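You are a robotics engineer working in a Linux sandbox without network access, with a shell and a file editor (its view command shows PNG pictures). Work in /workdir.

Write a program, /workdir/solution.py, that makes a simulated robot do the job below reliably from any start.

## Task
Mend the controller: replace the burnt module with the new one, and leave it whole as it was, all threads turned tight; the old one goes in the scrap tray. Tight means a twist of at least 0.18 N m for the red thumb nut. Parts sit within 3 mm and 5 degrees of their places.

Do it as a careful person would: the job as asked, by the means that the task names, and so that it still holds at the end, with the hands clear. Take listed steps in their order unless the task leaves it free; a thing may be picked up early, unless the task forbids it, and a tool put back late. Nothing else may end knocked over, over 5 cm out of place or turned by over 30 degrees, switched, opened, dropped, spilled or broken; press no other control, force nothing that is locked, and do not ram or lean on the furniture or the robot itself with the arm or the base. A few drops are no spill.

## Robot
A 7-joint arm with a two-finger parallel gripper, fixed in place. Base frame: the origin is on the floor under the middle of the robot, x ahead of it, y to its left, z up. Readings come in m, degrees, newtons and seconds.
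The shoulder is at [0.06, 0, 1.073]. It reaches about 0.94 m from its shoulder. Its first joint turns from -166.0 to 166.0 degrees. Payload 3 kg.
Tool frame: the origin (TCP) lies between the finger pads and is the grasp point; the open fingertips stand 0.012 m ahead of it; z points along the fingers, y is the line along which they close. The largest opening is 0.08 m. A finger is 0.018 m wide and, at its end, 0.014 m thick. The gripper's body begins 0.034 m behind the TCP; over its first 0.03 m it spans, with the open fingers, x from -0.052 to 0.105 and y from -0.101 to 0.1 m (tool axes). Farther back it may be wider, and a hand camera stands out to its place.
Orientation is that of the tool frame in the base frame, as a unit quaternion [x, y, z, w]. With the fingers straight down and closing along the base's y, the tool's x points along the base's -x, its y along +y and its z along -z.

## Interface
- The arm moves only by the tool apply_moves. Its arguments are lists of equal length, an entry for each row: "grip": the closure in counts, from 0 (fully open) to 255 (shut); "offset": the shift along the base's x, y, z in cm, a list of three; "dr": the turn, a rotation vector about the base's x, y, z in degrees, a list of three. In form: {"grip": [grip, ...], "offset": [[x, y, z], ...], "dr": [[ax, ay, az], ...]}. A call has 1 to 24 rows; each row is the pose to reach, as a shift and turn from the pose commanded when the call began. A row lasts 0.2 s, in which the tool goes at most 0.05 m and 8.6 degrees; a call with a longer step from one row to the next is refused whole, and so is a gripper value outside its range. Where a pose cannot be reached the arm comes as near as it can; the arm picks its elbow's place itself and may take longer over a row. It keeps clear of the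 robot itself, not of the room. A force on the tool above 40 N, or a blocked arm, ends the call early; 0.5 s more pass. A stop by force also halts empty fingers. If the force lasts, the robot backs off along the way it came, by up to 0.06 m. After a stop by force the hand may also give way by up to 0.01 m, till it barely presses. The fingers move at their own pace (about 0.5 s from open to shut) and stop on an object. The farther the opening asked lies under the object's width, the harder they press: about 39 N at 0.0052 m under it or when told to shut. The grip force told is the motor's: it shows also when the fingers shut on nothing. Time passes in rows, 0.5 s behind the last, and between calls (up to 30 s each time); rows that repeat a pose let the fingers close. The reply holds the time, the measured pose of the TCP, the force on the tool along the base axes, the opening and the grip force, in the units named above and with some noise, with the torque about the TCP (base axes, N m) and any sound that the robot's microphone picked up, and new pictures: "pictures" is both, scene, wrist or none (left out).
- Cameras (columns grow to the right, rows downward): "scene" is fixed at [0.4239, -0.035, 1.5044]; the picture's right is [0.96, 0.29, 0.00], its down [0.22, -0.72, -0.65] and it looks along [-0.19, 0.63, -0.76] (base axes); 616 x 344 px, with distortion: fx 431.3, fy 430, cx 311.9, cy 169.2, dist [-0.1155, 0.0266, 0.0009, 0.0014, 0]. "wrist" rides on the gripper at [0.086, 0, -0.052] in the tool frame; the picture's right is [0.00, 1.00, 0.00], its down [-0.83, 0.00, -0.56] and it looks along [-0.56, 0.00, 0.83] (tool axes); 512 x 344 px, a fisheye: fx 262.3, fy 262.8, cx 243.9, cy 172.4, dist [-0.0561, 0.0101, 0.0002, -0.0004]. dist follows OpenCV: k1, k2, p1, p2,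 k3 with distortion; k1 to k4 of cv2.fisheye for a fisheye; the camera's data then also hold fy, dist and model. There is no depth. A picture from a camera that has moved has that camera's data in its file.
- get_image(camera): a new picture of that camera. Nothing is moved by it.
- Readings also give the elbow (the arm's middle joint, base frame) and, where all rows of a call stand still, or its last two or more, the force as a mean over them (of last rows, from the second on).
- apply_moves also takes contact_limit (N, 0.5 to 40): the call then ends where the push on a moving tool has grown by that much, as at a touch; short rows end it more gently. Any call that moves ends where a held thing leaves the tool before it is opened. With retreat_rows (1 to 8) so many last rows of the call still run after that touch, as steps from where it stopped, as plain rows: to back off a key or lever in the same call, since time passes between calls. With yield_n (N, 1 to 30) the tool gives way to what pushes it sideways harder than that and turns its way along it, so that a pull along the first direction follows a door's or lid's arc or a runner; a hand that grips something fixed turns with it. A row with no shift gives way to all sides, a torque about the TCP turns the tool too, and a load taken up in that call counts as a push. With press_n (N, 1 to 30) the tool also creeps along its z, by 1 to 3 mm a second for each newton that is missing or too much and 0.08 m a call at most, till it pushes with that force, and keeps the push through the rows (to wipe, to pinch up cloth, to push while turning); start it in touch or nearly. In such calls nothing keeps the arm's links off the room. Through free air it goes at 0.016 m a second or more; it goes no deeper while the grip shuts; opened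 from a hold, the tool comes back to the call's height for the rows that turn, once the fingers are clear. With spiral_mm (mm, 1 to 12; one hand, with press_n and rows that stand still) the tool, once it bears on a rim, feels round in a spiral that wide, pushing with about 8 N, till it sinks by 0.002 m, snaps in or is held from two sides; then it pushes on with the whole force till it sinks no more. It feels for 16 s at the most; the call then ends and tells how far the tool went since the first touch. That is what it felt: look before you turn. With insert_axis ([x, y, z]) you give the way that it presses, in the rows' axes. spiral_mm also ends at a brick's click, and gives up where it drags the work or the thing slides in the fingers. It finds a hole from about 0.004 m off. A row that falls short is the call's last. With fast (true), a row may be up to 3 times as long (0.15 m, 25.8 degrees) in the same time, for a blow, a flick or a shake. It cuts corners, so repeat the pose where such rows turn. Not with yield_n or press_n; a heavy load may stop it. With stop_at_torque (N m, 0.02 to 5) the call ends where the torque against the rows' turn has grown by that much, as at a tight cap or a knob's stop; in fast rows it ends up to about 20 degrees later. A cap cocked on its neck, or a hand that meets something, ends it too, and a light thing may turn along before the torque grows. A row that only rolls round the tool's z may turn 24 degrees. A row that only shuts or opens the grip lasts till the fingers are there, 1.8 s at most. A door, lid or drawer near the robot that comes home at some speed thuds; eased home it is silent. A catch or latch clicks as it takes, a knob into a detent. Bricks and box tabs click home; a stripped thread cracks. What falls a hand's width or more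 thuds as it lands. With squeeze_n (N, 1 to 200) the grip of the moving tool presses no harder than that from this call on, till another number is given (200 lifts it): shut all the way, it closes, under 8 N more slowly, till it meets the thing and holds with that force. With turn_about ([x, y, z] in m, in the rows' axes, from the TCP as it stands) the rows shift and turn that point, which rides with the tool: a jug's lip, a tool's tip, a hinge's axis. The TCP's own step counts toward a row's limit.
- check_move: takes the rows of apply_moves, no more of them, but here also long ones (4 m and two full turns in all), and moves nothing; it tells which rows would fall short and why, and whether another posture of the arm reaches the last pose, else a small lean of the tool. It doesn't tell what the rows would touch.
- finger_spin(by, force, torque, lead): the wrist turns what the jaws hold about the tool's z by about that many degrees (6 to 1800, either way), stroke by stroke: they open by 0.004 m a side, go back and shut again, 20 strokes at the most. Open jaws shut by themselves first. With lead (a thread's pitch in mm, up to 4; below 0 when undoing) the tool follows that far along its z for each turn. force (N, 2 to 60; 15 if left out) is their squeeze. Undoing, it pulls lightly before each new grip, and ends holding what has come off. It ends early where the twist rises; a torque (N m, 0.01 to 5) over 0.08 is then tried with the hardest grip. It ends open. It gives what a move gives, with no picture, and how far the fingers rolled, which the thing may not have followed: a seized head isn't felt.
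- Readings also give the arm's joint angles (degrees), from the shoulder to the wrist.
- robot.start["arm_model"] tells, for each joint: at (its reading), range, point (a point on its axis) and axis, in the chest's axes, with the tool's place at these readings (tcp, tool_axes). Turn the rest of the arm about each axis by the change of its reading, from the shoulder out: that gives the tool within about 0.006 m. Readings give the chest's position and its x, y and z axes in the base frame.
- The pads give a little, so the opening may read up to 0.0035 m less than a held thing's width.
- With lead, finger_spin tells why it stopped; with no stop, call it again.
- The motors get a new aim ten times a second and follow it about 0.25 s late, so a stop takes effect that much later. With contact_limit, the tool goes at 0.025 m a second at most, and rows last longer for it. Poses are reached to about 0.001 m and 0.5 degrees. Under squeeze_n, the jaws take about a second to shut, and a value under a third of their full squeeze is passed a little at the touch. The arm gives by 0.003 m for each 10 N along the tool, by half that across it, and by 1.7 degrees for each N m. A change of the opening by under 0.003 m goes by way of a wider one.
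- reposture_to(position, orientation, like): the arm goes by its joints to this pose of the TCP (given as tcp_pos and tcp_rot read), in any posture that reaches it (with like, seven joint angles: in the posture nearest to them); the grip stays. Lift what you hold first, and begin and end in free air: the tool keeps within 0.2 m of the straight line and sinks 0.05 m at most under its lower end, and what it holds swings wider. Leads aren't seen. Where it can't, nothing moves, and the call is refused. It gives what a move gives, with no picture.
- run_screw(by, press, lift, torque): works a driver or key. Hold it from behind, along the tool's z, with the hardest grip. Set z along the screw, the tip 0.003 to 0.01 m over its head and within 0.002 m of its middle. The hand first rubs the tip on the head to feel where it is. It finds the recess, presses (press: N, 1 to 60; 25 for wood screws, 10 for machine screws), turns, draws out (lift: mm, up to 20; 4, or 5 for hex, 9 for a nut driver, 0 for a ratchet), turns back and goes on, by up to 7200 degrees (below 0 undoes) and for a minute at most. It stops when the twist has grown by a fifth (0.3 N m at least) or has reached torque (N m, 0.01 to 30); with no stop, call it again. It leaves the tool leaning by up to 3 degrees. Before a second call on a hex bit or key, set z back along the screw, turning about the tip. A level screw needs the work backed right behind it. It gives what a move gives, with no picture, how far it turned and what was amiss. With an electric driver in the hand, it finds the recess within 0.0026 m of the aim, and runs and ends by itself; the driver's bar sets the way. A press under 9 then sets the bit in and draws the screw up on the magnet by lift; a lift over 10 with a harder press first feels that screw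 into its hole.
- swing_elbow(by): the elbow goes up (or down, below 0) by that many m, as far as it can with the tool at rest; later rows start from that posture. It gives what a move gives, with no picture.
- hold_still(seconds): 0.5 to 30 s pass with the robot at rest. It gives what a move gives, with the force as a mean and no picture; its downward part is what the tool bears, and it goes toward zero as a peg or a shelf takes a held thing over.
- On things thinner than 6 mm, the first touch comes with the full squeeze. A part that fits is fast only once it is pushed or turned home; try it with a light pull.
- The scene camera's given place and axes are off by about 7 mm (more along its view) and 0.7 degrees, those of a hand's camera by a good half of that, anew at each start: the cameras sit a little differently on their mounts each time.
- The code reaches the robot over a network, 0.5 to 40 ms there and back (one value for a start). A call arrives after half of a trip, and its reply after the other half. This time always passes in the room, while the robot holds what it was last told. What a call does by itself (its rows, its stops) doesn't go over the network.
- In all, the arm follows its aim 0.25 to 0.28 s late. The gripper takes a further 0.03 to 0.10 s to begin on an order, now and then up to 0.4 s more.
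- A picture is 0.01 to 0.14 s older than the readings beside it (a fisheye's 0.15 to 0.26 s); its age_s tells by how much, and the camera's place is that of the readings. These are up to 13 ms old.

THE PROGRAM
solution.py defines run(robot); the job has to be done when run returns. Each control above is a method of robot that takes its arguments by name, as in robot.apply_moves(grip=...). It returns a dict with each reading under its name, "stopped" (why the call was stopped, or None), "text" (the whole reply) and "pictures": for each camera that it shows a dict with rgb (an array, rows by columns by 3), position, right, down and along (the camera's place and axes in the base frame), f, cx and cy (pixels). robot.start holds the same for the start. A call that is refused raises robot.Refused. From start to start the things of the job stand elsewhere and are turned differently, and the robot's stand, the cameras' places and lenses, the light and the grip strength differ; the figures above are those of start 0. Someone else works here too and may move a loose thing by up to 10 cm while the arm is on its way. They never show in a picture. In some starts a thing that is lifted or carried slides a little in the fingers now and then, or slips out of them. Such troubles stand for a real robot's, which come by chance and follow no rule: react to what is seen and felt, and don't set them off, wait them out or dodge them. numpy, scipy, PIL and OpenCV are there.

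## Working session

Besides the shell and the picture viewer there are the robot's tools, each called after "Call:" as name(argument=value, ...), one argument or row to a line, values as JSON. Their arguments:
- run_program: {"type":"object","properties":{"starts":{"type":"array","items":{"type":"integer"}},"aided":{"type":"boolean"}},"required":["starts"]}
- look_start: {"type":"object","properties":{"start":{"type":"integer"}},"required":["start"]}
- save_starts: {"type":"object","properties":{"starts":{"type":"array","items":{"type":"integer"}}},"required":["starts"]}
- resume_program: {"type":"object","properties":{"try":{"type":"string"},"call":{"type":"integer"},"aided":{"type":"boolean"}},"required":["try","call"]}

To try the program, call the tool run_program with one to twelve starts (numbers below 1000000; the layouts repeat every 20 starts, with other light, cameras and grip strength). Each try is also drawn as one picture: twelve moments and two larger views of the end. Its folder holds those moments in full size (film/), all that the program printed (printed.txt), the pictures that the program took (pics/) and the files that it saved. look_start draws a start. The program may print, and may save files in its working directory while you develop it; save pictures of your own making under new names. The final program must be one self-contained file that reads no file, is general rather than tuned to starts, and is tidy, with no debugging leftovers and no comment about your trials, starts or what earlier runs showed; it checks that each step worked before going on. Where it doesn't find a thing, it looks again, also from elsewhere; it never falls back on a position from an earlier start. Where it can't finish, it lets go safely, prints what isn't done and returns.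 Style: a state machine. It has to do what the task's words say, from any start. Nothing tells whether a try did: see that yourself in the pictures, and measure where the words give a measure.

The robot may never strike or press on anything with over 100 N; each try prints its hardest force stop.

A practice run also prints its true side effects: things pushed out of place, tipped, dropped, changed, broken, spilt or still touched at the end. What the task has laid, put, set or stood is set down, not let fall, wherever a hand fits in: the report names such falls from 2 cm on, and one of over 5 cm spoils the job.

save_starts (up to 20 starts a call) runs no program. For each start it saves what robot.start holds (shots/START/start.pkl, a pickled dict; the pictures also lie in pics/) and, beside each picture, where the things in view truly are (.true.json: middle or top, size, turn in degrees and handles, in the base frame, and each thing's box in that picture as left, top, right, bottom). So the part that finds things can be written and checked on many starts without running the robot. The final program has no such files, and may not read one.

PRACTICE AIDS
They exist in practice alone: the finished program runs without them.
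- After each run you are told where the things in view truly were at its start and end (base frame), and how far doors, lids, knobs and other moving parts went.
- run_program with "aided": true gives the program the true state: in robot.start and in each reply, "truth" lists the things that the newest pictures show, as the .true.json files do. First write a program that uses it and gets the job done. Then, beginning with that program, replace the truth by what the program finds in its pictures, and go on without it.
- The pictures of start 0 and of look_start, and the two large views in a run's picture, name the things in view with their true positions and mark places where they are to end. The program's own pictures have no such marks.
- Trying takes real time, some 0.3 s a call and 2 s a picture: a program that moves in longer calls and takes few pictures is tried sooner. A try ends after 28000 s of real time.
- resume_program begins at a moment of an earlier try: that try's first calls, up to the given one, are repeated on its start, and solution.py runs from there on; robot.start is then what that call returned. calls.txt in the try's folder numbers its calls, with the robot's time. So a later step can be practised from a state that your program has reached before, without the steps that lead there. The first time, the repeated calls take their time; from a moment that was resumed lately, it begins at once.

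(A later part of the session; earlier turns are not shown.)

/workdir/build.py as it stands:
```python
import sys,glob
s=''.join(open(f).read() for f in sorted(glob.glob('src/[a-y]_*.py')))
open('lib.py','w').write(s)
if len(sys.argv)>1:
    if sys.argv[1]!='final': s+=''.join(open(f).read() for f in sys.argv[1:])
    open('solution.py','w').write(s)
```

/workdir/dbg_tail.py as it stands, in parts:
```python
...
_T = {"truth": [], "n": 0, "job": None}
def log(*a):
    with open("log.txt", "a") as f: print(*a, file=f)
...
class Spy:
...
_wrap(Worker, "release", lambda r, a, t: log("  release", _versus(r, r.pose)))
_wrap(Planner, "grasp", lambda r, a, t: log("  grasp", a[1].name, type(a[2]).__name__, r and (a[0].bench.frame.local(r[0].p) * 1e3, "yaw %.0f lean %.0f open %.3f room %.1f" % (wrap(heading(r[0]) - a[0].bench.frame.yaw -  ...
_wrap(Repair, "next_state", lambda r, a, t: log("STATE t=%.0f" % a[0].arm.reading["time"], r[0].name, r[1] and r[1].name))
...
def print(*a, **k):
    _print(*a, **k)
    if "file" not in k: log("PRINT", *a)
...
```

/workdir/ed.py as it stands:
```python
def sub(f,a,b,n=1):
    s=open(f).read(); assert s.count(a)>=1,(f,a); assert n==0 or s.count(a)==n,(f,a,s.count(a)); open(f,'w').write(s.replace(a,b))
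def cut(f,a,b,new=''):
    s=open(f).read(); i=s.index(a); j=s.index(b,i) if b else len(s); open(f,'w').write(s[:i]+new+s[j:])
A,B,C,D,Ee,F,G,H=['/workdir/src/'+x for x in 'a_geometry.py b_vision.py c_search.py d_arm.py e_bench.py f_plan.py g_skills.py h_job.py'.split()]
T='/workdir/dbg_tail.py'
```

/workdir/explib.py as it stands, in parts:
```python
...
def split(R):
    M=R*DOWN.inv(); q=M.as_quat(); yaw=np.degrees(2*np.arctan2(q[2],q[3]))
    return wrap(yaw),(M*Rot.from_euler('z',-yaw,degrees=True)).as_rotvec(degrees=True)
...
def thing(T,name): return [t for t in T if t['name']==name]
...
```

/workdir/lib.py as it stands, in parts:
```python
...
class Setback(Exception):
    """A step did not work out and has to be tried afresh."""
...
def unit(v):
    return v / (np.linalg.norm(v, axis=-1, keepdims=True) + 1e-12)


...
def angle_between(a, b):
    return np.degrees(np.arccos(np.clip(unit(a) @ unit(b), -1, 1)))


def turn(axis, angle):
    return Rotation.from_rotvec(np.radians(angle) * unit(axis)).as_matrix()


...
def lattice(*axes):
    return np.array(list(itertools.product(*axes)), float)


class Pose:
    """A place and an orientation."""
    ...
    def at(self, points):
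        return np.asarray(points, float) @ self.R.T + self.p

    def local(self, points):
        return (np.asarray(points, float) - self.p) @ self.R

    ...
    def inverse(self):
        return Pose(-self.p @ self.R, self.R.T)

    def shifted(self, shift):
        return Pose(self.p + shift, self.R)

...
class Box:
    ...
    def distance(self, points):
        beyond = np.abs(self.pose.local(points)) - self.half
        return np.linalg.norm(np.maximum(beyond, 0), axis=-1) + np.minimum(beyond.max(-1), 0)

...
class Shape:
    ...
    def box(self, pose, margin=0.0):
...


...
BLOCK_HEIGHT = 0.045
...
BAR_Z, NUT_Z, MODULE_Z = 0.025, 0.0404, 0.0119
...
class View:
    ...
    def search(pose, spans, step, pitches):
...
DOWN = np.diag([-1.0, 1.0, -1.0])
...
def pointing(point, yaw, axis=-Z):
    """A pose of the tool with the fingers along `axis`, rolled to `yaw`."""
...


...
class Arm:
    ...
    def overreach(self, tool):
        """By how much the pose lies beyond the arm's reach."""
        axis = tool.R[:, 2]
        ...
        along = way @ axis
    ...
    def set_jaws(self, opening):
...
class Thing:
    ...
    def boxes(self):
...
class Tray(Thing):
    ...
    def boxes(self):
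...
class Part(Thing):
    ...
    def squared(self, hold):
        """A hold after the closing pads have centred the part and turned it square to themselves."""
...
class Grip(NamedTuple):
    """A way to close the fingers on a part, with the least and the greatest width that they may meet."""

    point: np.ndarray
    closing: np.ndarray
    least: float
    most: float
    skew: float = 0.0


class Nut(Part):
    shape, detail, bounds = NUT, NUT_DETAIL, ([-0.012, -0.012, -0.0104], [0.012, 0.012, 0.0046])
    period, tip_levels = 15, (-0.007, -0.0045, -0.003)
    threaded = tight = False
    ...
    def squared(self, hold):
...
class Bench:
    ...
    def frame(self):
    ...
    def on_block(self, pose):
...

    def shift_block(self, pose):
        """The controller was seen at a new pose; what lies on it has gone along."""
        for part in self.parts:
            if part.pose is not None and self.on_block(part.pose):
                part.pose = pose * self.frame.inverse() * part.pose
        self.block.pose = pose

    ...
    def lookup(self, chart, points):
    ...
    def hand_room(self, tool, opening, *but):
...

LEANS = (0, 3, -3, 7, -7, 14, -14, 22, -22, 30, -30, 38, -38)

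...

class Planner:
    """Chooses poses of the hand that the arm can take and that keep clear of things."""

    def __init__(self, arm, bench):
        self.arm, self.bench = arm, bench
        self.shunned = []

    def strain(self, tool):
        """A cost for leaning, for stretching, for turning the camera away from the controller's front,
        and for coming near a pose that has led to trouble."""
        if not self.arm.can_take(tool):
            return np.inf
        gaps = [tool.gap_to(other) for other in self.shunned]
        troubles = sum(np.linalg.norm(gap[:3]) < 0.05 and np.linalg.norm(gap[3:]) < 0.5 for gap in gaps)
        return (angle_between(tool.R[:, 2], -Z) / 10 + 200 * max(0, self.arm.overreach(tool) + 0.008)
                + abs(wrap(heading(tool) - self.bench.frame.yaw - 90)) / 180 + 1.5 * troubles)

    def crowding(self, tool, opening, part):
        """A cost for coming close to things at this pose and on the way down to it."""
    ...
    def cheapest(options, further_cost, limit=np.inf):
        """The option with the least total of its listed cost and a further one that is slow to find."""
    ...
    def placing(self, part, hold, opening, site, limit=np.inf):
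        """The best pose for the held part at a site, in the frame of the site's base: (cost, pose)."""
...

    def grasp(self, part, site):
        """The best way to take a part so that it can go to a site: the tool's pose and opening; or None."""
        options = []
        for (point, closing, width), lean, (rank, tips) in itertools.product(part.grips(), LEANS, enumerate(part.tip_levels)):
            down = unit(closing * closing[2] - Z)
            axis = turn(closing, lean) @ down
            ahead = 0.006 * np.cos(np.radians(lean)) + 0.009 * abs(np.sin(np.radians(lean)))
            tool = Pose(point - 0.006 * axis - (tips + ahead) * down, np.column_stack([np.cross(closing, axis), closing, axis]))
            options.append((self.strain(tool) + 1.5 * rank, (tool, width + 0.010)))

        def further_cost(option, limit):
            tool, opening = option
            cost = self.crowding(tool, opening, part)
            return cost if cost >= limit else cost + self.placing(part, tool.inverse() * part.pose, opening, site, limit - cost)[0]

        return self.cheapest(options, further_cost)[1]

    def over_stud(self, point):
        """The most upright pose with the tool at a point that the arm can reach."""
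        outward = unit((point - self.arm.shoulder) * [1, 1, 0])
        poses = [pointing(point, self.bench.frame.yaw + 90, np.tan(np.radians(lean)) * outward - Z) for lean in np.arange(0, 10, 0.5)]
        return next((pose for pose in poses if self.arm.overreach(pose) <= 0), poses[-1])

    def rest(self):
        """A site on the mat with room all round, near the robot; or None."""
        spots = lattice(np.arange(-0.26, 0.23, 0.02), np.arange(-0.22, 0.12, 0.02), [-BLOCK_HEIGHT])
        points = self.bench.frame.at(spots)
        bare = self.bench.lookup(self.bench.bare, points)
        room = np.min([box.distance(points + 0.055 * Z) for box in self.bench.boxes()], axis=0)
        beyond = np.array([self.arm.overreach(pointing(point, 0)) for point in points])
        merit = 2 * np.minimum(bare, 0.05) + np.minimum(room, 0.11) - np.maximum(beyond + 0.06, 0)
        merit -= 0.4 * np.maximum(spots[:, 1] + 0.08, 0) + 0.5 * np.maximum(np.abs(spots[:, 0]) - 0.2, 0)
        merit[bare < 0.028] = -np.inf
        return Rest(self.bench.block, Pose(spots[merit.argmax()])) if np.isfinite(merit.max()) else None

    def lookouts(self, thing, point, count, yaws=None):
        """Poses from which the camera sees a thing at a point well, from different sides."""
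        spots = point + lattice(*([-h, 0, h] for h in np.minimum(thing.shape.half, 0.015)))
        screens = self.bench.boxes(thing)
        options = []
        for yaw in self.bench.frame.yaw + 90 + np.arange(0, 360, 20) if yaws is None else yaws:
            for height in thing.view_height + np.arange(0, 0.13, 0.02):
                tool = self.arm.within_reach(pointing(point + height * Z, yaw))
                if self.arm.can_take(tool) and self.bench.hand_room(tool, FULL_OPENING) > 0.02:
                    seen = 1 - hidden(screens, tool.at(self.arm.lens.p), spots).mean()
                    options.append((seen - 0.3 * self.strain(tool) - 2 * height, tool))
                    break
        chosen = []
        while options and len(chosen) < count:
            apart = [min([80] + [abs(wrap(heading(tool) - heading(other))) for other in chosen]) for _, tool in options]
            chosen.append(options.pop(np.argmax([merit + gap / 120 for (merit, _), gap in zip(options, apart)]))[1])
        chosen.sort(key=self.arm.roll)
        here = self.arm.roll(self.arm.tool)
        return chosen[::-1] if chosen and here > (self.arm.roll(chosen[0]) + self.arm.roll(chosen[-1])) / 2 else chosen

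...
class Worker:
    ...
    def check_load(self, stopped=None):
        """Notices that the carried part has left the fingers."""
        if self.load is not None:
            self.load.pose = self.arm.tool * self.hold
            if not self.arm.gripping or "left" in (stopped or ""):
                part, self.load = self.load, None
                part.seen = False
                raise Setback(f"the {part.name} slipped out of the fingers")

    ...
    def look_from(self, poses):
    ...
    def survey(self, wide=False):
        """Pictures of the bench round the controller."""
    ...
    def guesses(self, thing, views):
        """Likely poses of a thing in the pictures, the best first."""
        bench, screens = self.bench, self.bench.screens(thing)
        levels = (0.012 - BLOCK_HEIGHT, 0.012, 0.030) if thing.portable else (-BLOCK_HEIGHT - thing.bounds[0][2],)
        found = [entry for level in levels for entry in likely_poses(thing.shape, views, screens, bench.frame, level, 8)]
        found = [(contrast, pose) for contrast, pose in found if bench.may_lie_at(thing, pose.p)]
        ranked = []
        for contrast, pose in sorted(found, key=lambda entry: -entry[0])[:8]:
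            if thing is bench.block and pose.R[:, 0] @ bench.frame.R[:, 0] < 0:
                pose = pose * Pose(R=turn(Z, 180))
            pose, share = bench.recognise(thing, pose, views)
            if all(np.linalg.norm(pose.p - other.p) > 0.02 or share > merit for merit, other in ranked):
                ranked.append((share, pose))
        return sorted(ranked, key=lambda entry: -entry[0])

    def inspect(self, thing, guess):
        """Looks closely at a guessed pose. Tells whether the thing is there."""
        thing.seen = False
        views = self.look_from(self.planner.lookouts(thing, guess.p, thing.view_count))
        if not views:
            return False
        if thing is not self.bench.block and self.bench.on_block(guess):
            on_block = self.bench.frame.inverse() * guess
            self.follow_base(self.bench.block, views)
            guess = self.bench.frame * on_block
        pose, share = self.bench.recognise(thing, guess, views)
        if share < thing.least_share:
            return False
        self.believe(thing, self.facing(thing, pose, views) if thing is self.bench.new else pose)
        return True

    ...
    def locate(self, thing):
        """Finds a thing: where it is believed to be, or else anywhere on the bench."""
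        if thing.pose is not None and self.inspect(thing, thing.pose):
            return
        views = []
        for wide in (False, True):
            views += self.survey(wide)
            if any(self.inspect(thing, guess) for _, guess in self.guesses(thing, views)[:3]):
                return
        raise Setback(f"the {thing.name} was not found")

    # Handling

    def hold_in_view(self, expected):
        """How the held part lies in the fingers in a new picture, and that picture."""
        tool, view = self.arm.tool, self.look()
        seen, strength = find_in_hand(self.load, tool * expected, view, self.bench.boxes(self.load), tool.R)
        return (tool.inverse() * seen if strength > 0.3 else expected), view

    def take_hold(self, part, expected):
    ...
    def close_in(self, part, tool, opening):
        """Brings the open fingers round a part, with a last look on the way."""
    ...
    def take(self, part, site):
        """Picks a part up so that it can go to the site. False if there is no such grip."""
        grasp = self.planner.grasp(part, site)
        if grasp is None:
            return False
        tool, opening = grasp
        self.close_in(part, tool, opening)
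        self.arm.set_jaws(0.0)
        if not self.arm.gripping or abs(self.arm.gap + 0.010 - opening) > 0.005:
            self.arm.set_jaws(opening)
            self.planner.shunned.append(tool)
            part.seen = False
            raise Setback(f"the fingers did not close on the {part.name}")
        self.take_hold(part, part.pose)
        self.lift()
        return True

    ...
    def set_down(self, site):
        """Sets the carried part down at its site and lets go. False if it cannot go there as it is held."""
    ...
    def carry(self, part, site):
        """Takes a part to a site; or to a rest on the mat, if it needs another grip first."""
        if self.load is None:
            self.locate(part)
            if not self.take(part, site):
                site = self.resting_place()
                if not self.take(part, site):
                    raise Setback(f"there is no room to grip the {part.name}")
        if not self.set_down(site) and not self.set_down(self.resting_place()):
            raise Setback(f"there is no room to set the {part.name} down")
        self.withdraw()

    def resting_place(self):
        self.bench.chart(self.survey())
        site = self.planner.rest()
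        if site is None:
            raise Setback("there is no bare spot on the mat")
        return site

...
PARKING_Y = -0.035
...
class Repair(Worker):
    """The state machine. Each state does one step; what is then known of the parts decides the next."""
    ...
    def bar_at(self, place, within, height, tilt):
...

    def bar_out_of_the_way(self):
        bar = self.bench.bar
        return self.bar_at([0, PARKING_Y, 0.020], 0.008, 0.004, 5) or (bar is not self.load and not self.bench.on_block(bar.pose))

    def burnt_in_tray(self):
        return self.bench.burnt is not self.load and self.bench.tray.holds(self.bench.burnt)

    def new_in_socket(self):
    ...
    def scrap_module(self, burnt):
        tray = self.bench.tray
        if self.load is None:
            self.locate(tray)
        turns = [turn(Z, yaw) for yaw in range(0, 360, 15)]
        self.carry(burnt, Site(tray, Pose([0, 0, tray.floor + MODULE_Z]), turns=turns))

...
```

```bash
cd /workdir && cat > /tmp/e1.py <<'EOF'
from ed import *
cut(F,'LEANS = (','class Planner:','''LEANS = (0, 3, -3, 7, -7, 14, -14, 22, -22, 26, -26, 30, -30, 34, 38, 42, 46)


def lean_cost(tool_axes):
    lean = angle_between(tool_axes[:, 2], -Z)
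    return lean / 10 if lean < max(LEANS) + 2 else np.inf


class Site:
    """Where a part is to go: its seat in the frame of a base, how deep it sinks in to get there,
    and the steps in which it may be turned there, if not just by its own period."""

    def __init__(self, base, seat, depth=0.0, period=None):
        self.base, self.seat, self.depth, self.period = base, seat, depth, period

    def lies(self, part, hold):
        """The ways for the held part to lie there, each with a cost."""
        return [(0.0, self.seat)]

    def options(self, part, hold):
        """Poses of the part in the base's frame, each with a cost."""
        yaws = range(0, 360, self.period or part.period)
        return [(cost, Pose(lie.p, turn(Z, yaw) @ lie.R)) for cost, lie in self.lies(part, hold) for yaw in yaws]

    def least_cost(self, part, hold):
        return min([np.inf] + [cost + lean_cost(lie.R @ hold.R.T) for cost, lie in self.lies(part, hold)])


class Rest(Site):
    """A bare spot of the mat, where a part is set down as nearly upright as may be for a better grip."""

    def lies(self, part, hold):
        up, lies = hold.R[:, 2], []
        upright = np.clip(np.degrees(np.arctan2(up[0], -up[2])), min(LEANS), max(LEANS))
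        for lean in (upright,) + LEANS:
            R = DOWN @ turn(Y, lean) @ hold.R
            tilt = angle_between(R[:, 2], Z)
            if tilt < part.tilt + 3:
                lies.append((tilt / 3, Pose(self.seat.p - (part.hull @ R[2]).min() * Z, R)))
        return lies

    def options(self, part, hold):
        return [(cost + (part.period == 360) * abs(pose.yaw) / 45, pose) for cost, pose in super().options(part, hold)]


''')
sub(F,'''        return (angle_between(tool.R[:, 2], -Z) / 10 + 200''','''        return (lean_cost(tool.R) + 200''')
cut(F,'    def grasp(self','    def over_stud','''    def grasp(self, part, site):
        """The best way to take a part so that it can go to a site: the tool's pose and the grip; or None.
        A part goes into a close fit only from a square grip on it as it stands upright."""
        grips = [grip for grip in part.grips() if not site.depth or (part.tilt < 15 and not grip.skew)]
        options = []
        for grip, lean, (rank, tips) in itertools.product(grips, LEANS, enumerate(part.tip_levels)):
            down = unit(grip.closing * grip.closing[2] - Z)
            axis = turn(grip.closing, lean) @ down
            ahead = 0.006 * np.cos(np.radians(lean)) + 0.009 * abs(np.sin(np.radians(lean)))
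            tool = Pose(grip.point - 0.006 * axis - (tips + ahead) * down, np.column_stack([np.cross(grip.closing, axis), grip.closing, axis]))
            hold = part.squared(tool.inverse() * part.pose)
            least = site.least_cost(part, hold)
            awkward = 1.5 * rank + 2 * bool(grip.skew) + abs(grip.skew) / 10
            options.append((self.strain(tool) + awkward + least, (tool, grip, hold, least)))

        def further_cost(option, limit):
            tool, grip, hold, least = option
            cost = self.crowding(tool, grip.opening, part)
            return cost if cost >= limit else cost + self.placing(part, hold, grip.least + 0.010, site, limit - cost + least)[0] - least

        best = self.cheapest(options, further_cost)[1]
        return best and best[:2]

''')
cut(F,'    def rest(self)','    def lookouts','''    def rest(self, part):
        """A site on the mat with room all round, near the robot; or None. A long part lies along the controller."""
        spots = lattice(np.arange(-0.26, 0.23, 0.02), np.arange(-0.22, 0.12, 0.02), [-BLOCK_HEIGHT])
        points = self.bench.frame.at(spots)
        length = max(0, part.shape.half[0] - 0.015)
        bare = np.min([self.bench.lookup(self.bench.bare, self.bench.frame.at(spots + x * X)) for x in np.linspace(-length, length, 7)], axis=0)
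        room = np.min([box.distance(points + 0.055 * Z) for box in self.bench.boxes(part)], axis=0)
        beyond = np.array([self.arm.overreach(pointing(point, 0)) for point in points])
        merit = 2 * np.minimum(bare, 0.05) + np.minimum(room, 0.11) - np.maximum(beyond + 0.06, 0)
        merit -= 0.4 * np.maximum(spots[:, 1] + 0.08, 0) + 0.5 * np.maximum(np.abs(spots[:, 0]) - 0.2, 0)
        merit[bare < (0.016 if length else 0.028)] = -np.inf
        return Rest(self.bench.block, Pose(spots[merit.argmax()]), period=180 if length else 30) if np.isfinite(merit.max()) else None

''')
sub(Ee,'''    skew: float = 0.0
''','''    skew: float = 0.0

    @property
    def opening(self):
        return self.most + 0.010
''')
sub(Ee,'''    def shift_block(self, pose):''','''    def landing(self, part):
        """Where a part comes to rest if it falls straight down."""
        hull = part.pose.at(part.hull[::4])
        drop = next((drop for drop in np.arange(0, 0.5, 0.002) if self.room(hull - drop * Z, part).min() < 0.001), 0.0)
        return part.pose.shifted(-drop * Z)

    def shift_block(self, pose):''')

sub(G,'''                part.seen = False
                raise Setback(f"the {part.name} slipped''','''                part.pose, part.seen = self.bench.landing(part), False
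                raise Setback(f"the {part.name} slipped''')
sub(G,'''            if thing is bench.block and pose.R[:, 0] @ bench.frame.R[:, 0] < 0:''','''            if thing in (bench.block, bench.bar) and pose.R[:, 0] @ bench.frame.R[:, 0] < 0:''')
sub(G,'''    def inspect(self, thing, guess):
        """Looks closely at a guessed pose. Tells whether the thing is there."""
        thing.seen = False
        views = self.look_from(self.planner.lookouts(thing, guess.p, thing.view_count))
''','''    def inspect(self, thing, guess, album):
        """Looks closely at a guessed pose and adds the pictures to the album. Tells whether the thing is there."""
        thing.seen = False
        views = self.look_from(self.planner.lookouts(thing, guess.p, thing.view_count))
        album += views
''')
cut(G,'        if thing.pose is not None and self.inspect(thing, thing.pose):','    # Handling','''        album = []
        if thing.pose is not None and self.inspect(thing, thing.pose, album):
            return
        for wide in (False, True):
            album += self.survey(wide)
            if any(self.inspect(thing, guess, album) for _, guess in self.guesses(thing, album)[:3]):
                return
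        raise Setback(f"the {thing.name} was not found")

''')
cut(G,'        tool, opening = grasp\n','            self.planner.shunned.append(tool)','''        tool, grip = grasp
        self.close_in(part, tool, grip.opening)
        self.arm.set_jaws(0.0)
        if not self.arm.gripping or not grip.least - 0.005 < self.arm.gap < grip.most + 0.005:
            self.arm.set_jaws(grip.opening)
''')
sub(G,'site = self.resting_place()\n','site = self.resting_place(part)\n')
sub(G,'self.set_down(self.resting_place())','self.set_down(self.resting_place(part))')
sub(G,'def resting_place(self):','def resting_place(self, part):')
sub(G,'self.planner.rest()','self.planner.rest(part)')
sub(H,'self.resting_place()','self.resting_place(self.load)')
sub(H,'''        turns = [turn(Z, yaw) for yaw in range(0, 360, 15)]
        self.carry(burnt, Site(tray, Pose([0, 0, tray.floor + MODULE_Z]), turns=turns))''','''        lie = burnt.pose.R if burnt.tilt > 45 else np.eye(3)
        self.carry(burnt, Site(tray, Pose((tray.floor - (burnt.hull @ lie[2]).min()) * Z, lie), period=15))''')
sub(T,'''r[1], 1e3 * a[0].bench.hand_room(r[0], r[1], a[1]))''','''r[1].opening, 1e3 * a[0].bench.hand_room(r[0], r[1].opening, a[1])), "skew", r[1].skew''')
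EOF
python /tmp/e1.py && python build.py && cat rl.py w6.py w7.py && grep -n "_wrap(Planner" dbg_tail.py
```

```text
from tlib import *
def P_(run,n): return pickle.load(open('runs/%s/x%03d.pkl'%(run,n),'rb'))
def view_(P):
    T=tool(P); return View(P,Pose(*P['mount']),finger_boxes(T,P['gap']+0.002,0.002)+[palm_box(T)])
def bench_(P):
    b=Bench()
    for t,x in zip([b.block,b.tray,b.pad]+b.parts,P['beliefs']): t.pose=None if x is None else Pose(*x)
    b.socket_x=P['socket']; return b
def true_(P,name,near=None,dz=0):
    c=[t for t in P['truth'] if t['name']==name and 'centre' in t]
    if not c: return None
    t=min(c,key=lambda t:0 if near is None else np.linalg.norm(t['centre']-near))
    return Pose(np.array(t['centre'])+dz*Z,turn(Z,t['yaw']))
def wdraw(v,pieces,pose,half=90,scale=2.2,centre=None,col=(0,255,255)):
    x,y=np.round(v.project(pose.p if centre is None else centre)).astype(int)
    M=np.array([[scale,0,(half-x)*scale],[0,scale,(half-y)*scale]],float)
    im=cv2.warpAffine(v.rgb,M,(int(2*half*scale),int(2*half*scale)),flags=cv2.INTER_CUBIC)
    im=(255*(np.clip(im,0,255)/255.)**0.7).astype(np.uint8)
    if pieces:
        for p in v.project(wireframe(pieces,pose,v)[0]): cv2.circle(im,tuple(np.round(p*scale+M[:,2]).astype(int)),1,col,-1)
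    return im
from ih import *
import ast
def dcases(pat='012'):
    for d in sorted(glob.glob('runs/%s*'%pat)):
        for l in open(d+'/log.txt'):
            m=re.match(r'CASE (.*?) (\d+) (\d+) (\{.*)',l)
            if m: yield d[5:],m.group(1),int(m.group(2)),int(m.group(3)),ast.literal_eval(m.group(4))
if __name__=='__main__':
    ims=[]
    C=list(dcases())
    for c in [C[i] for i in (3,4,7,22,28,37,39,47,52)]:
        for n in range(c[3]-3,c[3]):
            P=P_(c[0],n); v=view_(P)
            ims.append(wdraw(v,None,Pose(c[4]['centre']),half=50,scale=2.1))
    save('v/a.png',tile(ims,9))
from w6 import *
C=list(dcases())+[('011_start2519','new module',84,90,dict(centre=true_(P_('011_start2519',88),'new module').p,tilt=93,yaw=0))]
FLIP=Pose(R=turn(X,180))
for c in C:
    if c[0].endswith('4311') and c[2]>90: continue
    Ps=[P_(c[0],n) for n in range(c[3]-3,c[3])]; vs=[view_(P) for P in Ps]; b=bench_(Ps[-1])
    part=b.new if c[1]=='new module' else min(b.nuts,key=lambda n:n.pose is not None)
    part.pose=None
    if part is not b.new: vs=vs[:2]
    t=time.time(); rng=np.random.default_rng(c[2])
    pose,share=b.recognise(part,Pose(np.array(c[4]['centre'])+rng.normal(0,.004,3),turn(Z,rng.uniform(0,360))),vs)
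    scr=b.boxes(part)
    print(c[0][9:],c[2],c[1][:3],'true',c[4]['tilt'],'share %.2f tilt %.0f h %.1f'%(share,angle_between(pose.R[:,2],Z),1e3*(pose.p[2]-b.level)),'err',((pose.p-c[4]['centre'])*1e3).round(1),'detail %.2f flipped %.2f'%(detail_match(part.detail,pose,vs,scr),detail_match(part.detail,pose*FLIP,vs,scr)),'%.1fs'%(time.time()-t))
51:_wrap(Planner, "grasp", lambda r, a, t: log("  grasp", a[1].name, type(a[2]).__name__, r and (a[0].bench.frame.local(r[0].p) * 1e3, "yaw %.0f lean %.0f open %.3f room %.1f" % (wrap(heading(r[0]) - a[0].bench.frame.yaw - 90), angle_between(r[0].R[:, 2], -Z), r[1].opening, 1e3 * a[0].bench.hand_room(r[0], r[1].opening, a[1])), "skew", r[1].skew), "%.1fs" % t))
```

```bash
cd /workdir && cat > /tmp/e2.py <<'EOF'
from ed import *
cut(H,'    def bar_out_of_the_way','    def burnt_in_tray','''    def bar_out_of_the_way(self):
        bench = self.bench
        room = bench.bar.boxes()[0].distance(bench.frame.at([bench.socket_x, 0, MODULE_Z]))
        aside = bench.bar is not self.load and not bench.on_block(bench.bar.pose) and room > 0.06
        return aside or self.bar_at([0, PARKING_Y, 0.020], 0.008, 0.004, 5)

''')
EOF
python /tmp/e2.py && python build.py dbg_tail.py && cat > drop_tail.py <<'EOF'


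# ===== injected drops (not part of the final program) =====
import os, re
_START = int(re.search(r"start(\d+)", os.getcwd()).group(1))
_RNG = np.random.default_rng(_START)
_MODE = _START // 1000 % 10
_WANT = {5: {"thumb nut": 2}, 6: {"clamp bar": 3}, 7: {"burnt module": 1, "new module": 2}, 8: {"thumb nut": 1, "clamp bar": 1, "new module": 1}}.get(_MODE, {})
_CHANCE = {"thumb nut": 0.13, "clamp bar": 0.2, "burnt module": 0.4, "new module": 0.35}
class Dropper:
    def __init__(s, r): s.r = r; s.start = r.start; s.Refused = r.Refused
    def __getattr__(s, name): return getattr(s.r, name)
    def apply_moves(s, **kw):
        job = _T["job"]; part = job.load
        off = np.array(kw["offset"])
        if part is not None and _WANT.get(part.name, 0) > 0 and np.abs(off).max() > 1.0 and "press_n" not in kw and _RNG.random() < _CHANCE[part.name] * (0.4 if "contact_limit" in kw else 2):
            _WANT[part.name] -= 1
            k = int(_RNG.integers(1, len(off) + 1))
            rep = s.r.apply_moves(**{**kw, "grip": kw["grip"][:k], "offset": kw["offset"][:k], "dr": kw["dr"][:k]})
            g = round(255 * (1 - (rep["finger_gap"] + 0.006) / 0.08))
            s.r.apply_moves(grip=[g] * 2, offset=[[0, 0, 0]] * 2, dr=[[0, 0, 0]] * 2)
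            rep = s.r.apply_moves(grip=[g], offset=[[0, 0, 2.0]], dr=[[0, 0, 0]])
            rep = dict(s.r.apply_moves(grip=[255] * 2, offset=[[0, 0, 0]] * 2, dr=[[0, 0, 0]] * 2))
            log("DROP", part.name, job.bench.frame.local(rep["tcp_pos"]) * 1e3)
            rep["stopped"] = "the held thing left the tool"
            return rep
        return s.r.apply_moves(**kw)
def run(robot):
    job = _T["job"] = Repair(Spy(Dropper(robot)))
    try: job.run()
    except Exception:
        log(traceback.format_exc()); raise
EOF
python build.py dbg_tail.py drop_tail.py; cat st.py ev.py; ls runs | tail -5; head -3 runs/012_start4311/log.txt
```

```text
import sys,glob,re
# print the set-down sequences of a state
state=sys.argv[2]
for f in sorted(glob.glob('runs/%s*/log.txt'%sys.argv[1])):
    L=open(f).read().split('\n'); on=False; last=''; out=[]
    for l in L:
        if l.startswith('STATE'):
            if out: print(f[5:-8],' | '.join(out))
            out=[]; on=state in l
        if not on: continue
        if l.startswith('    hold'): last=re.search(r'ERR (\[.*?\])',l); last=last and re.sub(r'\s+',' ',last.group(1))
        m=re.match(r"      apply t=(\d+) \[(.*?)\].*F \[(.*?)\].*q7 \S+ (\{.*?\})(.*)",l)
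        if m and ("3.5" in m.group(4) or "limit': 7" in m.group(4) or 'press' in m.group(4)):
            p=re.sub(r'\s+',' ',m.group(2).strip())
            out.append(('SPIRAL ' if 'spiral' in m.group(4) else 'PRESS ' if 'press' in m.group(4) else '')+'t%s [%s] %s'%(m.group(1),p,(re.search(r'touch: (\[.*?\])',l) or [0,''])[1] if 'press' in m.group(4) else ('stop' if 'stopped' in m.group(5) else 'free')))
        if l.startswith('  release'): out.append('REL z=%s ERR %s'%(re.search(r'at \[(.*?)\]',l).group(1).split()[2],re.sub(r'\s+',' ',(re.search(r'ERR (\[.*?\])',l) or [0,''])[1])))
        if l.startswith('PRINT'): out.append(l[-40:])
import sys,glob,pickle,re
from rl import *
# true motion of things relative to the tool (held) or bench between pictures
for d in sorted(glob.glob('runs/%s*'%sys.argv[1])):
    last={}; out=[]
    for f in sorted(glob.glob(d+'/x*.pkl')):
        P=pickle.load(open(f,'rb')); T=tool(P); n=int(f[-7:-4])
        tr=[t for t in P['truth'] or [] if 'centre' in t and t['name'] in('new module','burnt module','scrap tray','pink foam pad','heater controller block','clamp bar','red thumb nut')]
        for t in tr:
            c=np.array(t['centre']); k=t['name']; loc=T.local(c)
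            held=P['gap']<0.0365 and abs(loc[1])<0.003 and abs(loc[2])<0.025 and abs(loc[0])<0.04
            if k=='red thumb nut' and not held: continue
            if k in last:
                c0,loc0,held0,n0,tilt0=last[k]
                if held and held0 and n-n0<=4 and np.linalg.norm(loc-loc0)>0.0022: out.append('p%d %s slid %s'%(n,k,(loc-loc0)*1e3))
                if not held and not held0 and np.linalg.norm(c-c0)>0.006 and k!='red thumb nut': out.append('p%d-%d %s moved %s'%(n0,n,k,(c-c0)*1e3))
            last[k]=(c,loc,held,n,t.get('tilt'))
    print(d[5:],'; '.join(out)[:600])
011_start3108
012_start4001
012_start4103
012_start4209
012_start4311
CWD /workdir/runs/012_start4311
      pic 0
      apply t=3 [ 342.7  501.8 1013.3] yaw -45.1 lean 6.0 F [-0.1, 0.0, 0.0] gap 79.8/0 q7 17  
```

Call:
run_program(
  starts=[2519,2912,5001,6002,7003,8004],
  aided=true,
)

```text
start 2519: the program ran to its end; ended at 1127 s after 329 calls; force stops 0; side effects: none; picture: runs/013_start2519/film.png
truly, at the start (base frame, m): power module middle [0.322, 0.633, 0.799], turned -45.0 degrees; new module middle [0.185, 0.699, 0.754], turned 36.0 degrees; power module middle [0.392, 0.562, 0.799], turned -45.0 degrees; clamp bar middle [0.357, 0.598, 0.81], turned -45.0 degrees; red thumb nut middle [0.288, 0.667, 0.822], turned -45.0 degrees; red thumb nut middle [0.426, 0.528, 0.822], turned -45.0 degrees; burnt module middle [0.357, 0.598, 0.799], turned -45.0 degrees; scrap tray top [0.367, 0.39, 0.744], turned -40.0 degrees; heater controller block middle [0.357, 0.598, 0.782], turned -45.0 degrees; scrap tray middle [0.367, 0.39, 0.752], turned -40.0 degrees; pink foam pad middle [0.148, 0.629, 0.746], turned -42.0 degrees; leaflet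 middle [0.512, 0.814, 0.873], turned -44.0 degrees
truly, at the end (base frame, m): power module middle [0.32, 0.632, 0.799], turned -45.0 degrees; new module middle [0.356, 0.596, 0.799], turned -45.0 degrees; power module middle [0.391, 0.561, 0.799], turned -45.0 degrees; clamp bar middle [0.356, 0.596, 0.81], turned -45.0 degrees; red thumb nut middle [0.286, 0.666, 0.822], turned 124.0 degrees; red thumb nut middle [0.425, 0.527, 0.822], turned 100.0 degrees; burnt module middle [0.365, 0.388, 0.758], turned -40.0 degrees; scrap tray top [0.367, 0.39, 0.744], turned -40.0 degrees; heater controller block middle [0.356, 0.596, 0.782], turned -45.0 degrees; scrap tray middle [0.367, 0.39, 0.752], turned -40.0 degrees; pink foam pad middle [0.148, 0.629, 0.746], turned -42.0 degrees; leaflet middle [0.512, 0.814, 0.873], turned -44.0 degrees; orange plug middle [0.113, 0.843, 0.746], turned -45.0 degrees; orange lead middle [0.022, 0.785, 0.743]
Done: the new module is in, both nuts are tight and the burnt module is in the tray.

start 2912: the program ran to its end; ended at 1277 s after 425 calls; force stops 0; side effects: none; picture: runs/013_start2912/film.png
truly, at the start (base frame, m): power module middle [0.675, 0.35, 0.799], turned -45.0 degrees; new module middle [0.603, 0.466, 0.754], turned 178.0 degrees; power module middle [0.746, 0.279, 0.799], turned -45.0 degrees; clamp bar middle [0.711, 0.315, 0.81], turned -45.0 degrees; red thumb nut middle [0.641, 0.384, 0.822], turned -45.0 degrees; red thumb nut middle [0.78, 0.245, 0.822], turned -45.0 degrees; burnt module middle [0.711, 0.315, 0.799], turned -45.0 degrees; scrap tray top [0.578, 0.238, 0.744], turned -68.0 degrees; orange lead middle [0.375, 0.503, 0.743]; pink foam pad middle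 [0.502, 0.346, 0.746], turned -42.0 degrees; black lead middle [0.303, 0.569, 0.743]; orange plug middle [0.467, 0.56, 0.746], turned -45.0 degrees; orange plug middle [0.433, 0.594, 0.746], turned -45.0 degrees; scrap tray middle [0.578, 0.238, 0.752], turned -68.0 degrees; black plug middle [0.395, 0.626, 0.746], turned -45.0 degrees
truly, at the end (base frame, m): power module middle [0.674, 0.35, 0.799], turned -45.0 degrees; new module middle [0.709, 0.314, 0.799], turned -45.0 degrees; power module middle [0.744, 0.279, 0.799], turned -45.0 degrees; clamp bar middle [0.71, 0.314, 0.81], turned -46.0 degrees; red thumb nut middle [0.64, 0.384, 0.822], turned 104.0 degrees; red thumb nut middle [0.778, 0.245, 0.822], turned -117.0 degrees; burnt module middle [0.577, 0.236, 0.758], turned -38.0 degrees; scrap tray top [0.578, 0.238, 0.744], turned -68.0 degrees; heater controller block middle [0.709, 0.314, 0.782], turned -45.0 degrees; scrap tray middle [0.578, 0.238, 0.752], turned -68.0 degrees; leaflet middle [0.789, 0.483, 0.873], turned -44.0 degrees; pink foam pad middle [0.502, 0.346, 0.746], turned -42.0 degrees; orange plug middle [0.467, 0.56, 0.746], turned -45.0 degrees; orange lead middle [0.375, 0.503, 0.743]
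Could not fit the new module this time: the new module slipped out of the fingers.
Could not look over the bench this time: the arm stopped on its way: stopped in row 1: the held thing left the tool; the commanded pose is now the measured one.
Done: the new module is in, both nuts are tight and the burnt module is in the tray.

start 5001: the program ran to its end; ended at 1387 s after 356 calls; force stops 0; side effects: none; picture: runs/013_start5001/film.png
truly, at the start (base frame, m): power module middle [0.357, 0.668, 0.799], turned -45.0 degrees; new module middle [0.173, 0.744, 0.754], turned -79.0 degrees; power module middle [0.428, 0.598, 0.799], turned -45.0 degrees; clamp bar middle [0.392, 0.633, 0.81], turned -45.0 degrees; red thumb nut middle [0.323, 0.702, 0.822], turned -45.0 degrees; red thumb nut middle [0.462, 0.564, 0.822], turned -45.0 degrees; burnt module middle [0.392, 0.633, 0.799], turned -45.0 degrees; scrap tray top [0.334, 0.501, 0.744], turned 120.0 degrees; pink foam pad middle [0.184, 0.665, 0.746], turned -42.0 degrees; orange lead middle [0.057, 0.821, 0.743]; scrap tray middle [0.334, 0.501, 0.752], turned 120.0 degrees; black lead middle [-0.015, 0.887, 0.743]; orange plug middle [0.148, 0.878, 0.746], turned -45.0 degrees
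truly, at the end (base frame, m): power module middle [0.356, 0.667, 0.799], turned -45.0 degrees; new module middle [0.391, 0.632, 0.799], turned -45.0 degrees; power module middle [0.427, 0.597, 0.799], turned -45.0 degrees; clamp bar middle [0.391, 0.632, 0.81], turned -46.0 degrees; red thumb nut middle [0.323, 0.701, 0.822], turned -55.0 degrees; red thumb nut middle [0.461, 0.563, 0.822], turned 95.0 degrees; burnt module middle [0.334, 0.499, 0.758], turned -45.0 degrees; scrap tray top [0.334, 0.501, 0.744], turned 120.0 degrees; heater controller block middle [0.392, 0.632, 0.782], turned -45.0 degrees; scrap tray middle [0.334, 0.501, 0.752], turned 120.0 degrees; pink foam pad middle [0.184, 0.665, 0.746], turned -42.0 degrees; leaflet middle [0.501, 0.805, 0.873], turned -56.0 degrees; orange plug middle [0.148, 0.878, 0.746], turned -45.0 degrees; orange lead middle [0.057, 0.821, 0.743]
Could not put a thumb nut aside this time: the thumb nut slipped out of the fingers.
Could not tighten a thumb nut this time: it did not come down tight on the bar.
Done: the new module is in, both nuts are tight and the burnt module is in the tray.

start 6002: the program ran to its end; ended at 1233 s after 377 calls; force stops 0; side effects: none; picture: runs/013_start6002/film.png
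truly, at the start (base frame, m): power module middle [0.428, 0.598, 0.799], turned -45.0 degrees; new module middle [0.308, 0.678, 0.754], turned 158.0 degrees; power module middle [0.499, 0.527, 0.799], turned -45.0 degrees; clamp bar middle [0.463, 0.562, 0.81], turned -45.0 degrees; red thumb nut middle [0.394, 0.631, 0.822], turned -45.0 degrees; red thumb nut middle [0.532, 0.493, 0.822], turned -45.0 degrees; burnt module middle [0.463, 0.562, 0.799], turned -45.0 degrees; scrap tray top [0.477, 0.352, 0.744], turned -68.0 degrees; scrap tray middle [0.477, 0.352, 0.752], turned -68.0 degrees
truly, at the end (base frame, m): power module middle [0.426, 0.596, 0.799], turned -45.0 degrees; new module middle [0.462, 0.561, 0.799], turned -45.0 degrees; power module middle [0.497, 0.526, 0.799], turned -45.0 degrees; clamp bar middle [0.461, 0.561, 0.81], turned -45.0 degrees; red thumb nut middle [0.392, 0.63, 0.822], turned 114.0 degrees; red thumb nut middle [0.531, 0.492, 0.822], turned 81.0 degrees; burnt module middle [0.476, 0.35, 0.758], turned -37.0 degrees; scrap tray top [0.477, 0.352, 0.744], turned -68.0 degrees; heater controller block middle [0.461, 0.561, 0.782], turned -45.0 degrees; scrap tray middle [0.477, 0.352, 0.752], turned -68.0 degrees; pink foam pad middle [0.255, 0.594, 0.746], turned -42.0 degrees; leaflet middle [0.605, 0.732, 0.873], turned -35.0 degrees; orange plug middle [0.219, 0.808, 0.746], turned -45.0 degrees; orange lead middle [0.128, 0.75, 0.743]
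Done: the new module is in, both nuts are tight and the burnt module is in the tray.

start 7003: the program ran to its end; ended at 848 s after 295 calls; force stops 0; side effects: none; picture: runs/013_start7003/film.png
truly, at the start (base frame, m): power module middle [0.392, 0.491, 0.799], turned -45.0 degrees; new module middle [0.178, 0.545, 0.76], turned 13.0 degrees; power module middle [0.463, 0.421, 0.799], turned -45.0 degrees; clamp bar middle [0.428, 0.456, 0.81], turned -45.0 degrees; red thumb nut middle [0.359, 0.525, 0.822], turned -45.0 degrees; red thumb nut middle [0.497, 0.387, 0.822], turned -45.0 degrees; burnt module middle [0.428, 0.456, 0.799], turned -45.0 degrees; scrap tray top [0.552, 0.291, 0.744], turned 122.0 degrees; heater controller block middle [0.428, 0.456, 0.782], turned -45.0 degrees; pink foam pad middle [0.213, 0.496, 0.746], turned -74.0 degrees; leaflet middle [0.613, 0.651, 0.873], turned -38.0 degrees; scrap tray middle [0.552, 0.291, 0.752], turned 122.0 degrees; orange plug middle [0.184, 0.701, 0.746], turned -45.0 degrees
truly, at the end (base frame, m): power module middle [0.391, 0.491, 0.799], turned -45.0 degrees; new module middle [0.178, 0.545, 0.76], turned 13.0 degrees; power module middle [0.462, 0.42, 0.799], turned -44.0 degrees; clamp bar middle [0.403, 0.43, 0.805], turned -45.0 degrees; red thumb nut middle [0.334, 0.499, 0.792], turned 124.0 degrees; red thumb nut middle [0.472, 0.361, 0.792], turned 140.0 degrees; burnt module middle [0.425, 0.459, 0.799], turned 153.0 degrees; scrap tray top [0.552, 0.291, 0.744], turned 122.0 degrees; pink foam pad middle [0.213, 0.496, 0.746], turned -74.0 degrees; heater controller block middle [0.426, 0.455, 0.782], turned -45.0 degrees; orange lead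 middle [0.092, 0.644, 0.743]; orange plug middle [0.184, 0.701, 0.746], turned -45.0 degrees; orange plug middle [0.15, 0.735, 0.746], turned -45.0 degrees
Could not put the burnt module in the scrap tray this time: the burnt module slipped out of the fingers.
Could not put the burnt module in the scrap tray this time: there is no room to grip the burnt module.
Could not put the burnt module in the scrap tray this time: there is no room to grip the burnt module.
Could not put the burnt module in the scrap tray this time: there is no room to grip the burnt module.
Could not put the burnt module in the scrap tray this time: there is no room to grip the burnt module.
Could not put the burnt module in the scrap tray this time: there is no room to grip the burnt module.
Could not put the burnt module in the scrap tray this time: there is no room to grip the burnt module.
Not finished. The step that is due: look over the bench.

start 8004: the program ran to its end; ended at 1508 s after 467 calls; force stops 0; side effects: none; picture: runs/013_start8004/film.png
truly, at the start (base frame, m): power module middle [0.43, 0.625, 0.799], turned 0.0 degrees; new module middle [0.341, 0.514, 0.766], turned -176.0 degrees; power module middle [0.53, 0.625, 0.799], turned 0.0 degrees; clamp bar middle [0.48, 0.625, 0.81], turned 0.0 degrees; red thumb nut middle [0.382, 0.625, 0.822], turned 0.0 degrees; red thumb nut middle [0.578, 0.625, 0.822], turned 0.0 degrees; burnt module middle [0.48, 0.625, 0.799], turned 0.0 degrees; scrap tray top [0.543, 0.484, 0.744], turned -115.0 degrees; orange lead middle [0.11, 0.521, 0.743]; orange plug middle [0.134, 0.626, 0.746], turned 0.0 degrees; black lead middle [0.012, 0.517, 0.743]; orange plug middle [0.086, 0.626, 0.746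], turned 0.0 degrees; pink foam pad middle [0.31, 0.528, 0.746], turned 5.0 degrees; black plug middle [0.036, 0.622, 0.746], turned 0.0 degrees; black plug middle [-0.012, 0.622, 0.746], turned 0.0 degrees; yellow plug middle [-0.061, 0.626, 0.746], turned 0.0 degrees
truly, at the end (base frame, m): power module middle [0.43, 0.617, 0.799], turned -6.0 degrees; new module middle [0.479, 0.611, 0.799], turned -6.0 degrees; power module middle [0.529, 0.606, 0.799], turned -6.0 degrees; clamp bar middle [0.481, 0.612, 0.81], turned -6.0 degrees; red thumb nut middle [0.382, 0.622, 0.822], turned 122.0 degrees; red thumb nut middle [0.577, 0.601, 0.822], turned -66.0 degrees; burnt module middle [0.543, 0.481, 0.758], turned 5.0 degrees; scrap tray top [0.543, 0.484, 0.744], turned -115.0 degrees; heater controller block middle [0.48, 0.611, 0.782], turned -6.0 degrees; scrap tray middle [0.543, 0.484, 0.752], turned -115.0 degrees; pink foam pad middle [0.31, 0.528, 0.746], turned 5.0 degrees; leaflet middle [0.458, 0.858, 0.873], turned -7.0 degrees; orange plug middle [0.134, 0.626, 0.746], turned 0.0 degrees; orange lead middle [0.11, 0.521, 0.743]
Could not put a thumb nut aside this time: the thumb nut slipped out of the fingers.
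Could not put the clamp bar aside this time: the clamp bar slipped out of the fingers.
Could not fit the new module this time: the new module slipped out of the fingers.
Done: the new module is in, both nuts are tight and the burnt module is in the tray.
```

```bash
cd /workdir && cat > lg.py <<'EOF'
import sys,re,glob
# lg.py RUN PATTERN before after [nth]
f=glob.glob('runs/*%s/log.txt'%sys.argv[1]); f.sort(); L=open(f[-1]).read().split('\n')
idx=[i for i,l in enumerate(L) if re.search(sys.argv[2],l)]
i=idx[int(sys.argv[5]) if len(sys.argv)>5 else 0]
for l in L[max(0,i-int(sys.argv[3])):i+int(sys.argv[4])]:
    if l.startswith('      pic'): print('p'+l[10:],end=' '); continue
    l=re.sub(r'\s+',' ',l).replace("the commanded pose is now the measured one","").replace("'contact_limit'","cl").replace('[ ','[')
    print(l[:200])
EOF
python lg.py 013_start2912 "slipped" 22 50
```

```text
 inspect True new module at [139.9 -162.8 -33.2] yaw -29.0 tilt 0.0 ERR [0.2 -0.2 -0.4] dyaw 0.1 true tilt 0
STATE t=650 FIT_MODULE new module
 apply t=652 [139.8 -163.8 56.9] yaw -80.0 lean 0.5 F [0.3, 0.6, 0.6] gap 34.4/0 q7 40 
p71  apply t=655 [140.1 -162.7 57.3] yaw 0.0 lean 0.1 F [-0.7, 0.9, -0.8] gap 34.4/0 q7 -31 
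p72  apply t=658 [138.8 -162.9 56.7] yaw 79.7 lean 0.2 F [-0.3, -0.4, -0.1] gap 34.4/0 q7 -102 
p73  recognise 1.05 new module at [139.9 -162.5 -33.3] yaw -29.0 tilt 0.0 ERR [0.2 0.1 -0.5] dyaw 0.1 true tilt 0 (3 views, 0.3s)
 tabs 0.63
 inspect True new module at [139.9 -162.5 -33.3] yaw -29.0 tilt 0.0 ERR [0.2 0.1 -0.5] dyaw 0.1 true tilt 0
 grasp new module Site (array([139.9, -162.5, -24.8]), 'yaw -29 lean 0 open 0.035 room 8.2', 'skew', 0) 0.1s
 apply t=662 [140.3 -162.9 19.5] yaw -29.0 lean 0.4 F [-0.4, -0.2, 0.0] gap 34.4/0 q7 -6 
 apply t=664 [140.3 -162.9 19.5] yaw -29.0 lean 0.4 F [-0.3, 0.3, 0.3] gap 35.5/0 q7 -6 
p74  refit 0.85 [25.3 35. 16.5] [-0.6 -1. -0. ] 0.17
 apply t=666 [139.7 -161.8 -4.4] yaw -29.0 lean 0.3 F [-0.4, 0.1, -0.3] gap 35.5/0 q7 -6 {cl: 6} 
 apply t=668 [139.5 -162.2 -24.8] yaw -29.0 lean 0.4 F [0.4, 0.4, -0.4] gap 35.5/0 q7 -6 {cl: 6} 
 apply t=669 [139.5 -162.2 -24.8] yaw -29.0 lean 0.4 F [-0.3, -0.6, 0.5] gap 25.3/32 q7 -6 
p75  in hand 0.54 shift [0.7 -0.5 -1. ] pitch -1.5 new module at [139.5 -163.2 -32.3] yaw -29.0 tilt 1.5 ERR [-0.2 -0.6 0.5] dyaw 0.1 true tilt 0
 apply t=672 [139.2 -162.8 -1.5] yaw -29.0 lean 0.4 F [0.8, 0.3, 0.5] gap 0.0/24 q7 -6 {cl: 12} 
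PRINT Could not fit the new module this time: the new module slipped out of the fingers.
STATE t=672 SURVEY_BENCH None
 apply t=672 [139.4 -162.3 -0.4] yaw -29.0 lean 0.5 F [-0.1, -0.3, 1.4] gap 0.0/24 q7 -6 stopped in row 1: the held thing left the tool; 
PRINT Could not look over the bench this time: the arm stopped on its way: stopped in row 1: the held thing left the tool; .
STATE t=672 SURVEY_BENCH None
 apply t=676 [169.3 -153.4 173. ] yaw -0.2 lean 4.5 F [0.4, -0.7, -0.5] gap 0.0/23 q7 -33 
p76  apply t=679 [2.9 -52.2 173.6] yaw -0.2 lean 4.5 F [-0.5, 0.4, -0.5] gap 0.0/23 q7 -16 
p77  apply t=681 [-170.1 -154.2 174.1] yaw -0.2 lean 4.5 F [0.7, 0.5, -0.7] gap 0.0/23 q7 -4 
p78  refit 0.72 [230.3 100.3 0.2] [-0.1 0.1 0. ] 0.01
 recognise 0.68 scrap tray at [-39.1 -148.2 -32.9] yaw 156.6 tilt 0.0 ERR [-0.6 -1.3 -0.1] dyaw 179.7 true tilt 0 (3 views, 0.2s)
 recognise 0.25 scrap tray at [-385.2 -32. -32.7] yaw -92.9 tilt 0.0 ERR [-346.8 114.9 0.1] dyaw -69.8 true tilt 0 (3 views, 0.2s)
 recognise 0.27 scrap tray at [-434.7 -30.9 -32.7] yaw 87.2 tilt 0.0 ERR [-396.2 116. 0.1] dyaw 110.3 true tilt 0 (3 views, 0.2s)
 recognise 0.83 foam pad at [-168.8 -124.2 -38.5] yaw 3.0 tilt 0.0 ERR [-0.3 -0.2 0.3] dyaw 0.1 true tilt 0 (3 views, 0.2s)
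 recognise 0.27 foam pad at [-166.1 -259.7 -39. ] yaw 92.5 tilt 0.0 ERR [2.4 -135.7 -0.2] dyaw 89.6 true tilt 0 (3 views, 0.2s)
 recognise 0.33 foam pad at [188.1 -260.8 -39. ] yaw -179.7 tilt 0.0 ERR [356.6 -136.8 -0.2] dyaw 177.4 true tilt 0 (3 views, 0.2s)
 recognise 0.27 foam pad at [-221. -260.7 -39. ] yaw 179.9 tilt 0.0 ERR [-52.5 -136.7 -0.2] dyaw 177.1 true tilt 0 (3 views, 0.1s)
 recognise 0.33 foam pad at [211.7 -260.4 -39. ] yaw -178.9 tilt 0.0 ERR [380.2 -136.4 -0.2] dyaw 178.2 true tilt 0 (3 views, 0.2s)
 recognise 0.23 foam pad at [56.6 242.5 -39. ] yaw 70.6 tilt 0.0 ERR [225.1 366.5 -0.2] dyaw 67.7 true tilt 0 (3 views, 0.2s)
 recognise 0.19 foam pad at [-369. -12. -39.] yaw 25.5 tilt 0.0 ERR [-200.5 112. -0.2] dyaw 22.6 true tilt 0 (3 views, 0.3s)
 recognise 0.28 foam pad at [-429.1 -14.5 -39. ] yaw 77.9 tilt 0.0 ERR [-260.6 109.5 -0.2] dyaw 75.1 true tilt 0 (3 views, 0.2s)
STATE t=681 FIND_THING new module
 apply t=688 [141.9 -163. 58.1] yaw -80.0 lean 0.2 F [-0.3, -0.3, 1.2] gap 0.0/23 q7 42 
p79  apply t=692 [139.3 -163.9 56.5] yaw 0.1 lean 0.3 F [0.0, 0.0, 0.2] gap 0.0/23 q7 -29 
p80  apply t=695 [138.3 -162.4 56. ] yaw 80.1 lean 0.3 F [-0.1, -1.2, -0.8] gap 0.0/24 q7 -101 
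p81  recognise 1.09 new module at [139.8 -162.8 -34. ] yaw -29.1 tilt 0.0 ERR [0.1 -0.1 -1.1] dyaw -0.0 true tilt 0 (3 views, 0.5s)
 tabs 0.54
 inspect True new module at [139.8 -162.8 -34. ] yaw -29.1 tilt 0.0 ERR [0.1 -0.1 -1.1] dyaw -0.0 true tilt 0
STATE t=695 FIT_MODULE new module
 apply t=696 [139. -162.4 55. ] yaw 80.1 lean 0.3 F [0.8, 0.3, 1.2] gap 0.0/23 q7 -101 
p82  apply t=699 [140.4 -162.4 54.5] yaw 0.1 lean 0.4 F [0.0, 0.1, -0.5] gap 0.0/23 q7 -29 
p83  apply t=702 [139.9 -163.7 55.2] yaw -80.1 lean 0.1 F [-0.6, -0.8, -0.3] gap 0.0/23 q7 42 
p84  recognise 1.02 new module at [140. -163. -33.5] yaw -29.1 tilt 0.0 ERR [0.3 -0.2 -0.6] dyaw 0.1 true tilt 0 (3 views, 0.2s)
 tabs 0.61
 inspect True new module at [140. -163. -33.5] yaw -29.1 tilt 0.0 ERR [0.3 -0.2 -0.6] dyaw 0.1 true tilt 0
 grasp new module Site (array([140., -163., -25.]), 'yaw -29 lean 0 open 0.035 room 8.0', 'skew', 0) 0.1s
 apply t=705 [138.7 -163.4 17.7] yaw -29.0 lean 0.2 F [-0.2, 0.7, -0.1] gap 0.0/23 q7 -3 
 apply t=706 [138.7 -163.4 17.7] yaw -29.0 lean 0.2 F [-0.3, 0.8, 0.1] gap 35.1/0 q7 -3 
p85  refit 0.81 [25.3 35. 16.5] [-0.2 -0.5 0. ] 0.03
 apply t=708 [140.2 -162.8 -6.2] yaw -29.0 lean 0.2 F [-0.7, 0.1, 0.5] gap 35.1/0 q7 -3 {cl: 6} 
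 apply t=710 [138.9 -163.4 -26.4] yaw -29.0 lean 0.2 F [0.3, -0.1, 0.0] gap 35.1/0 q7 -3 {cl: 6} 
```

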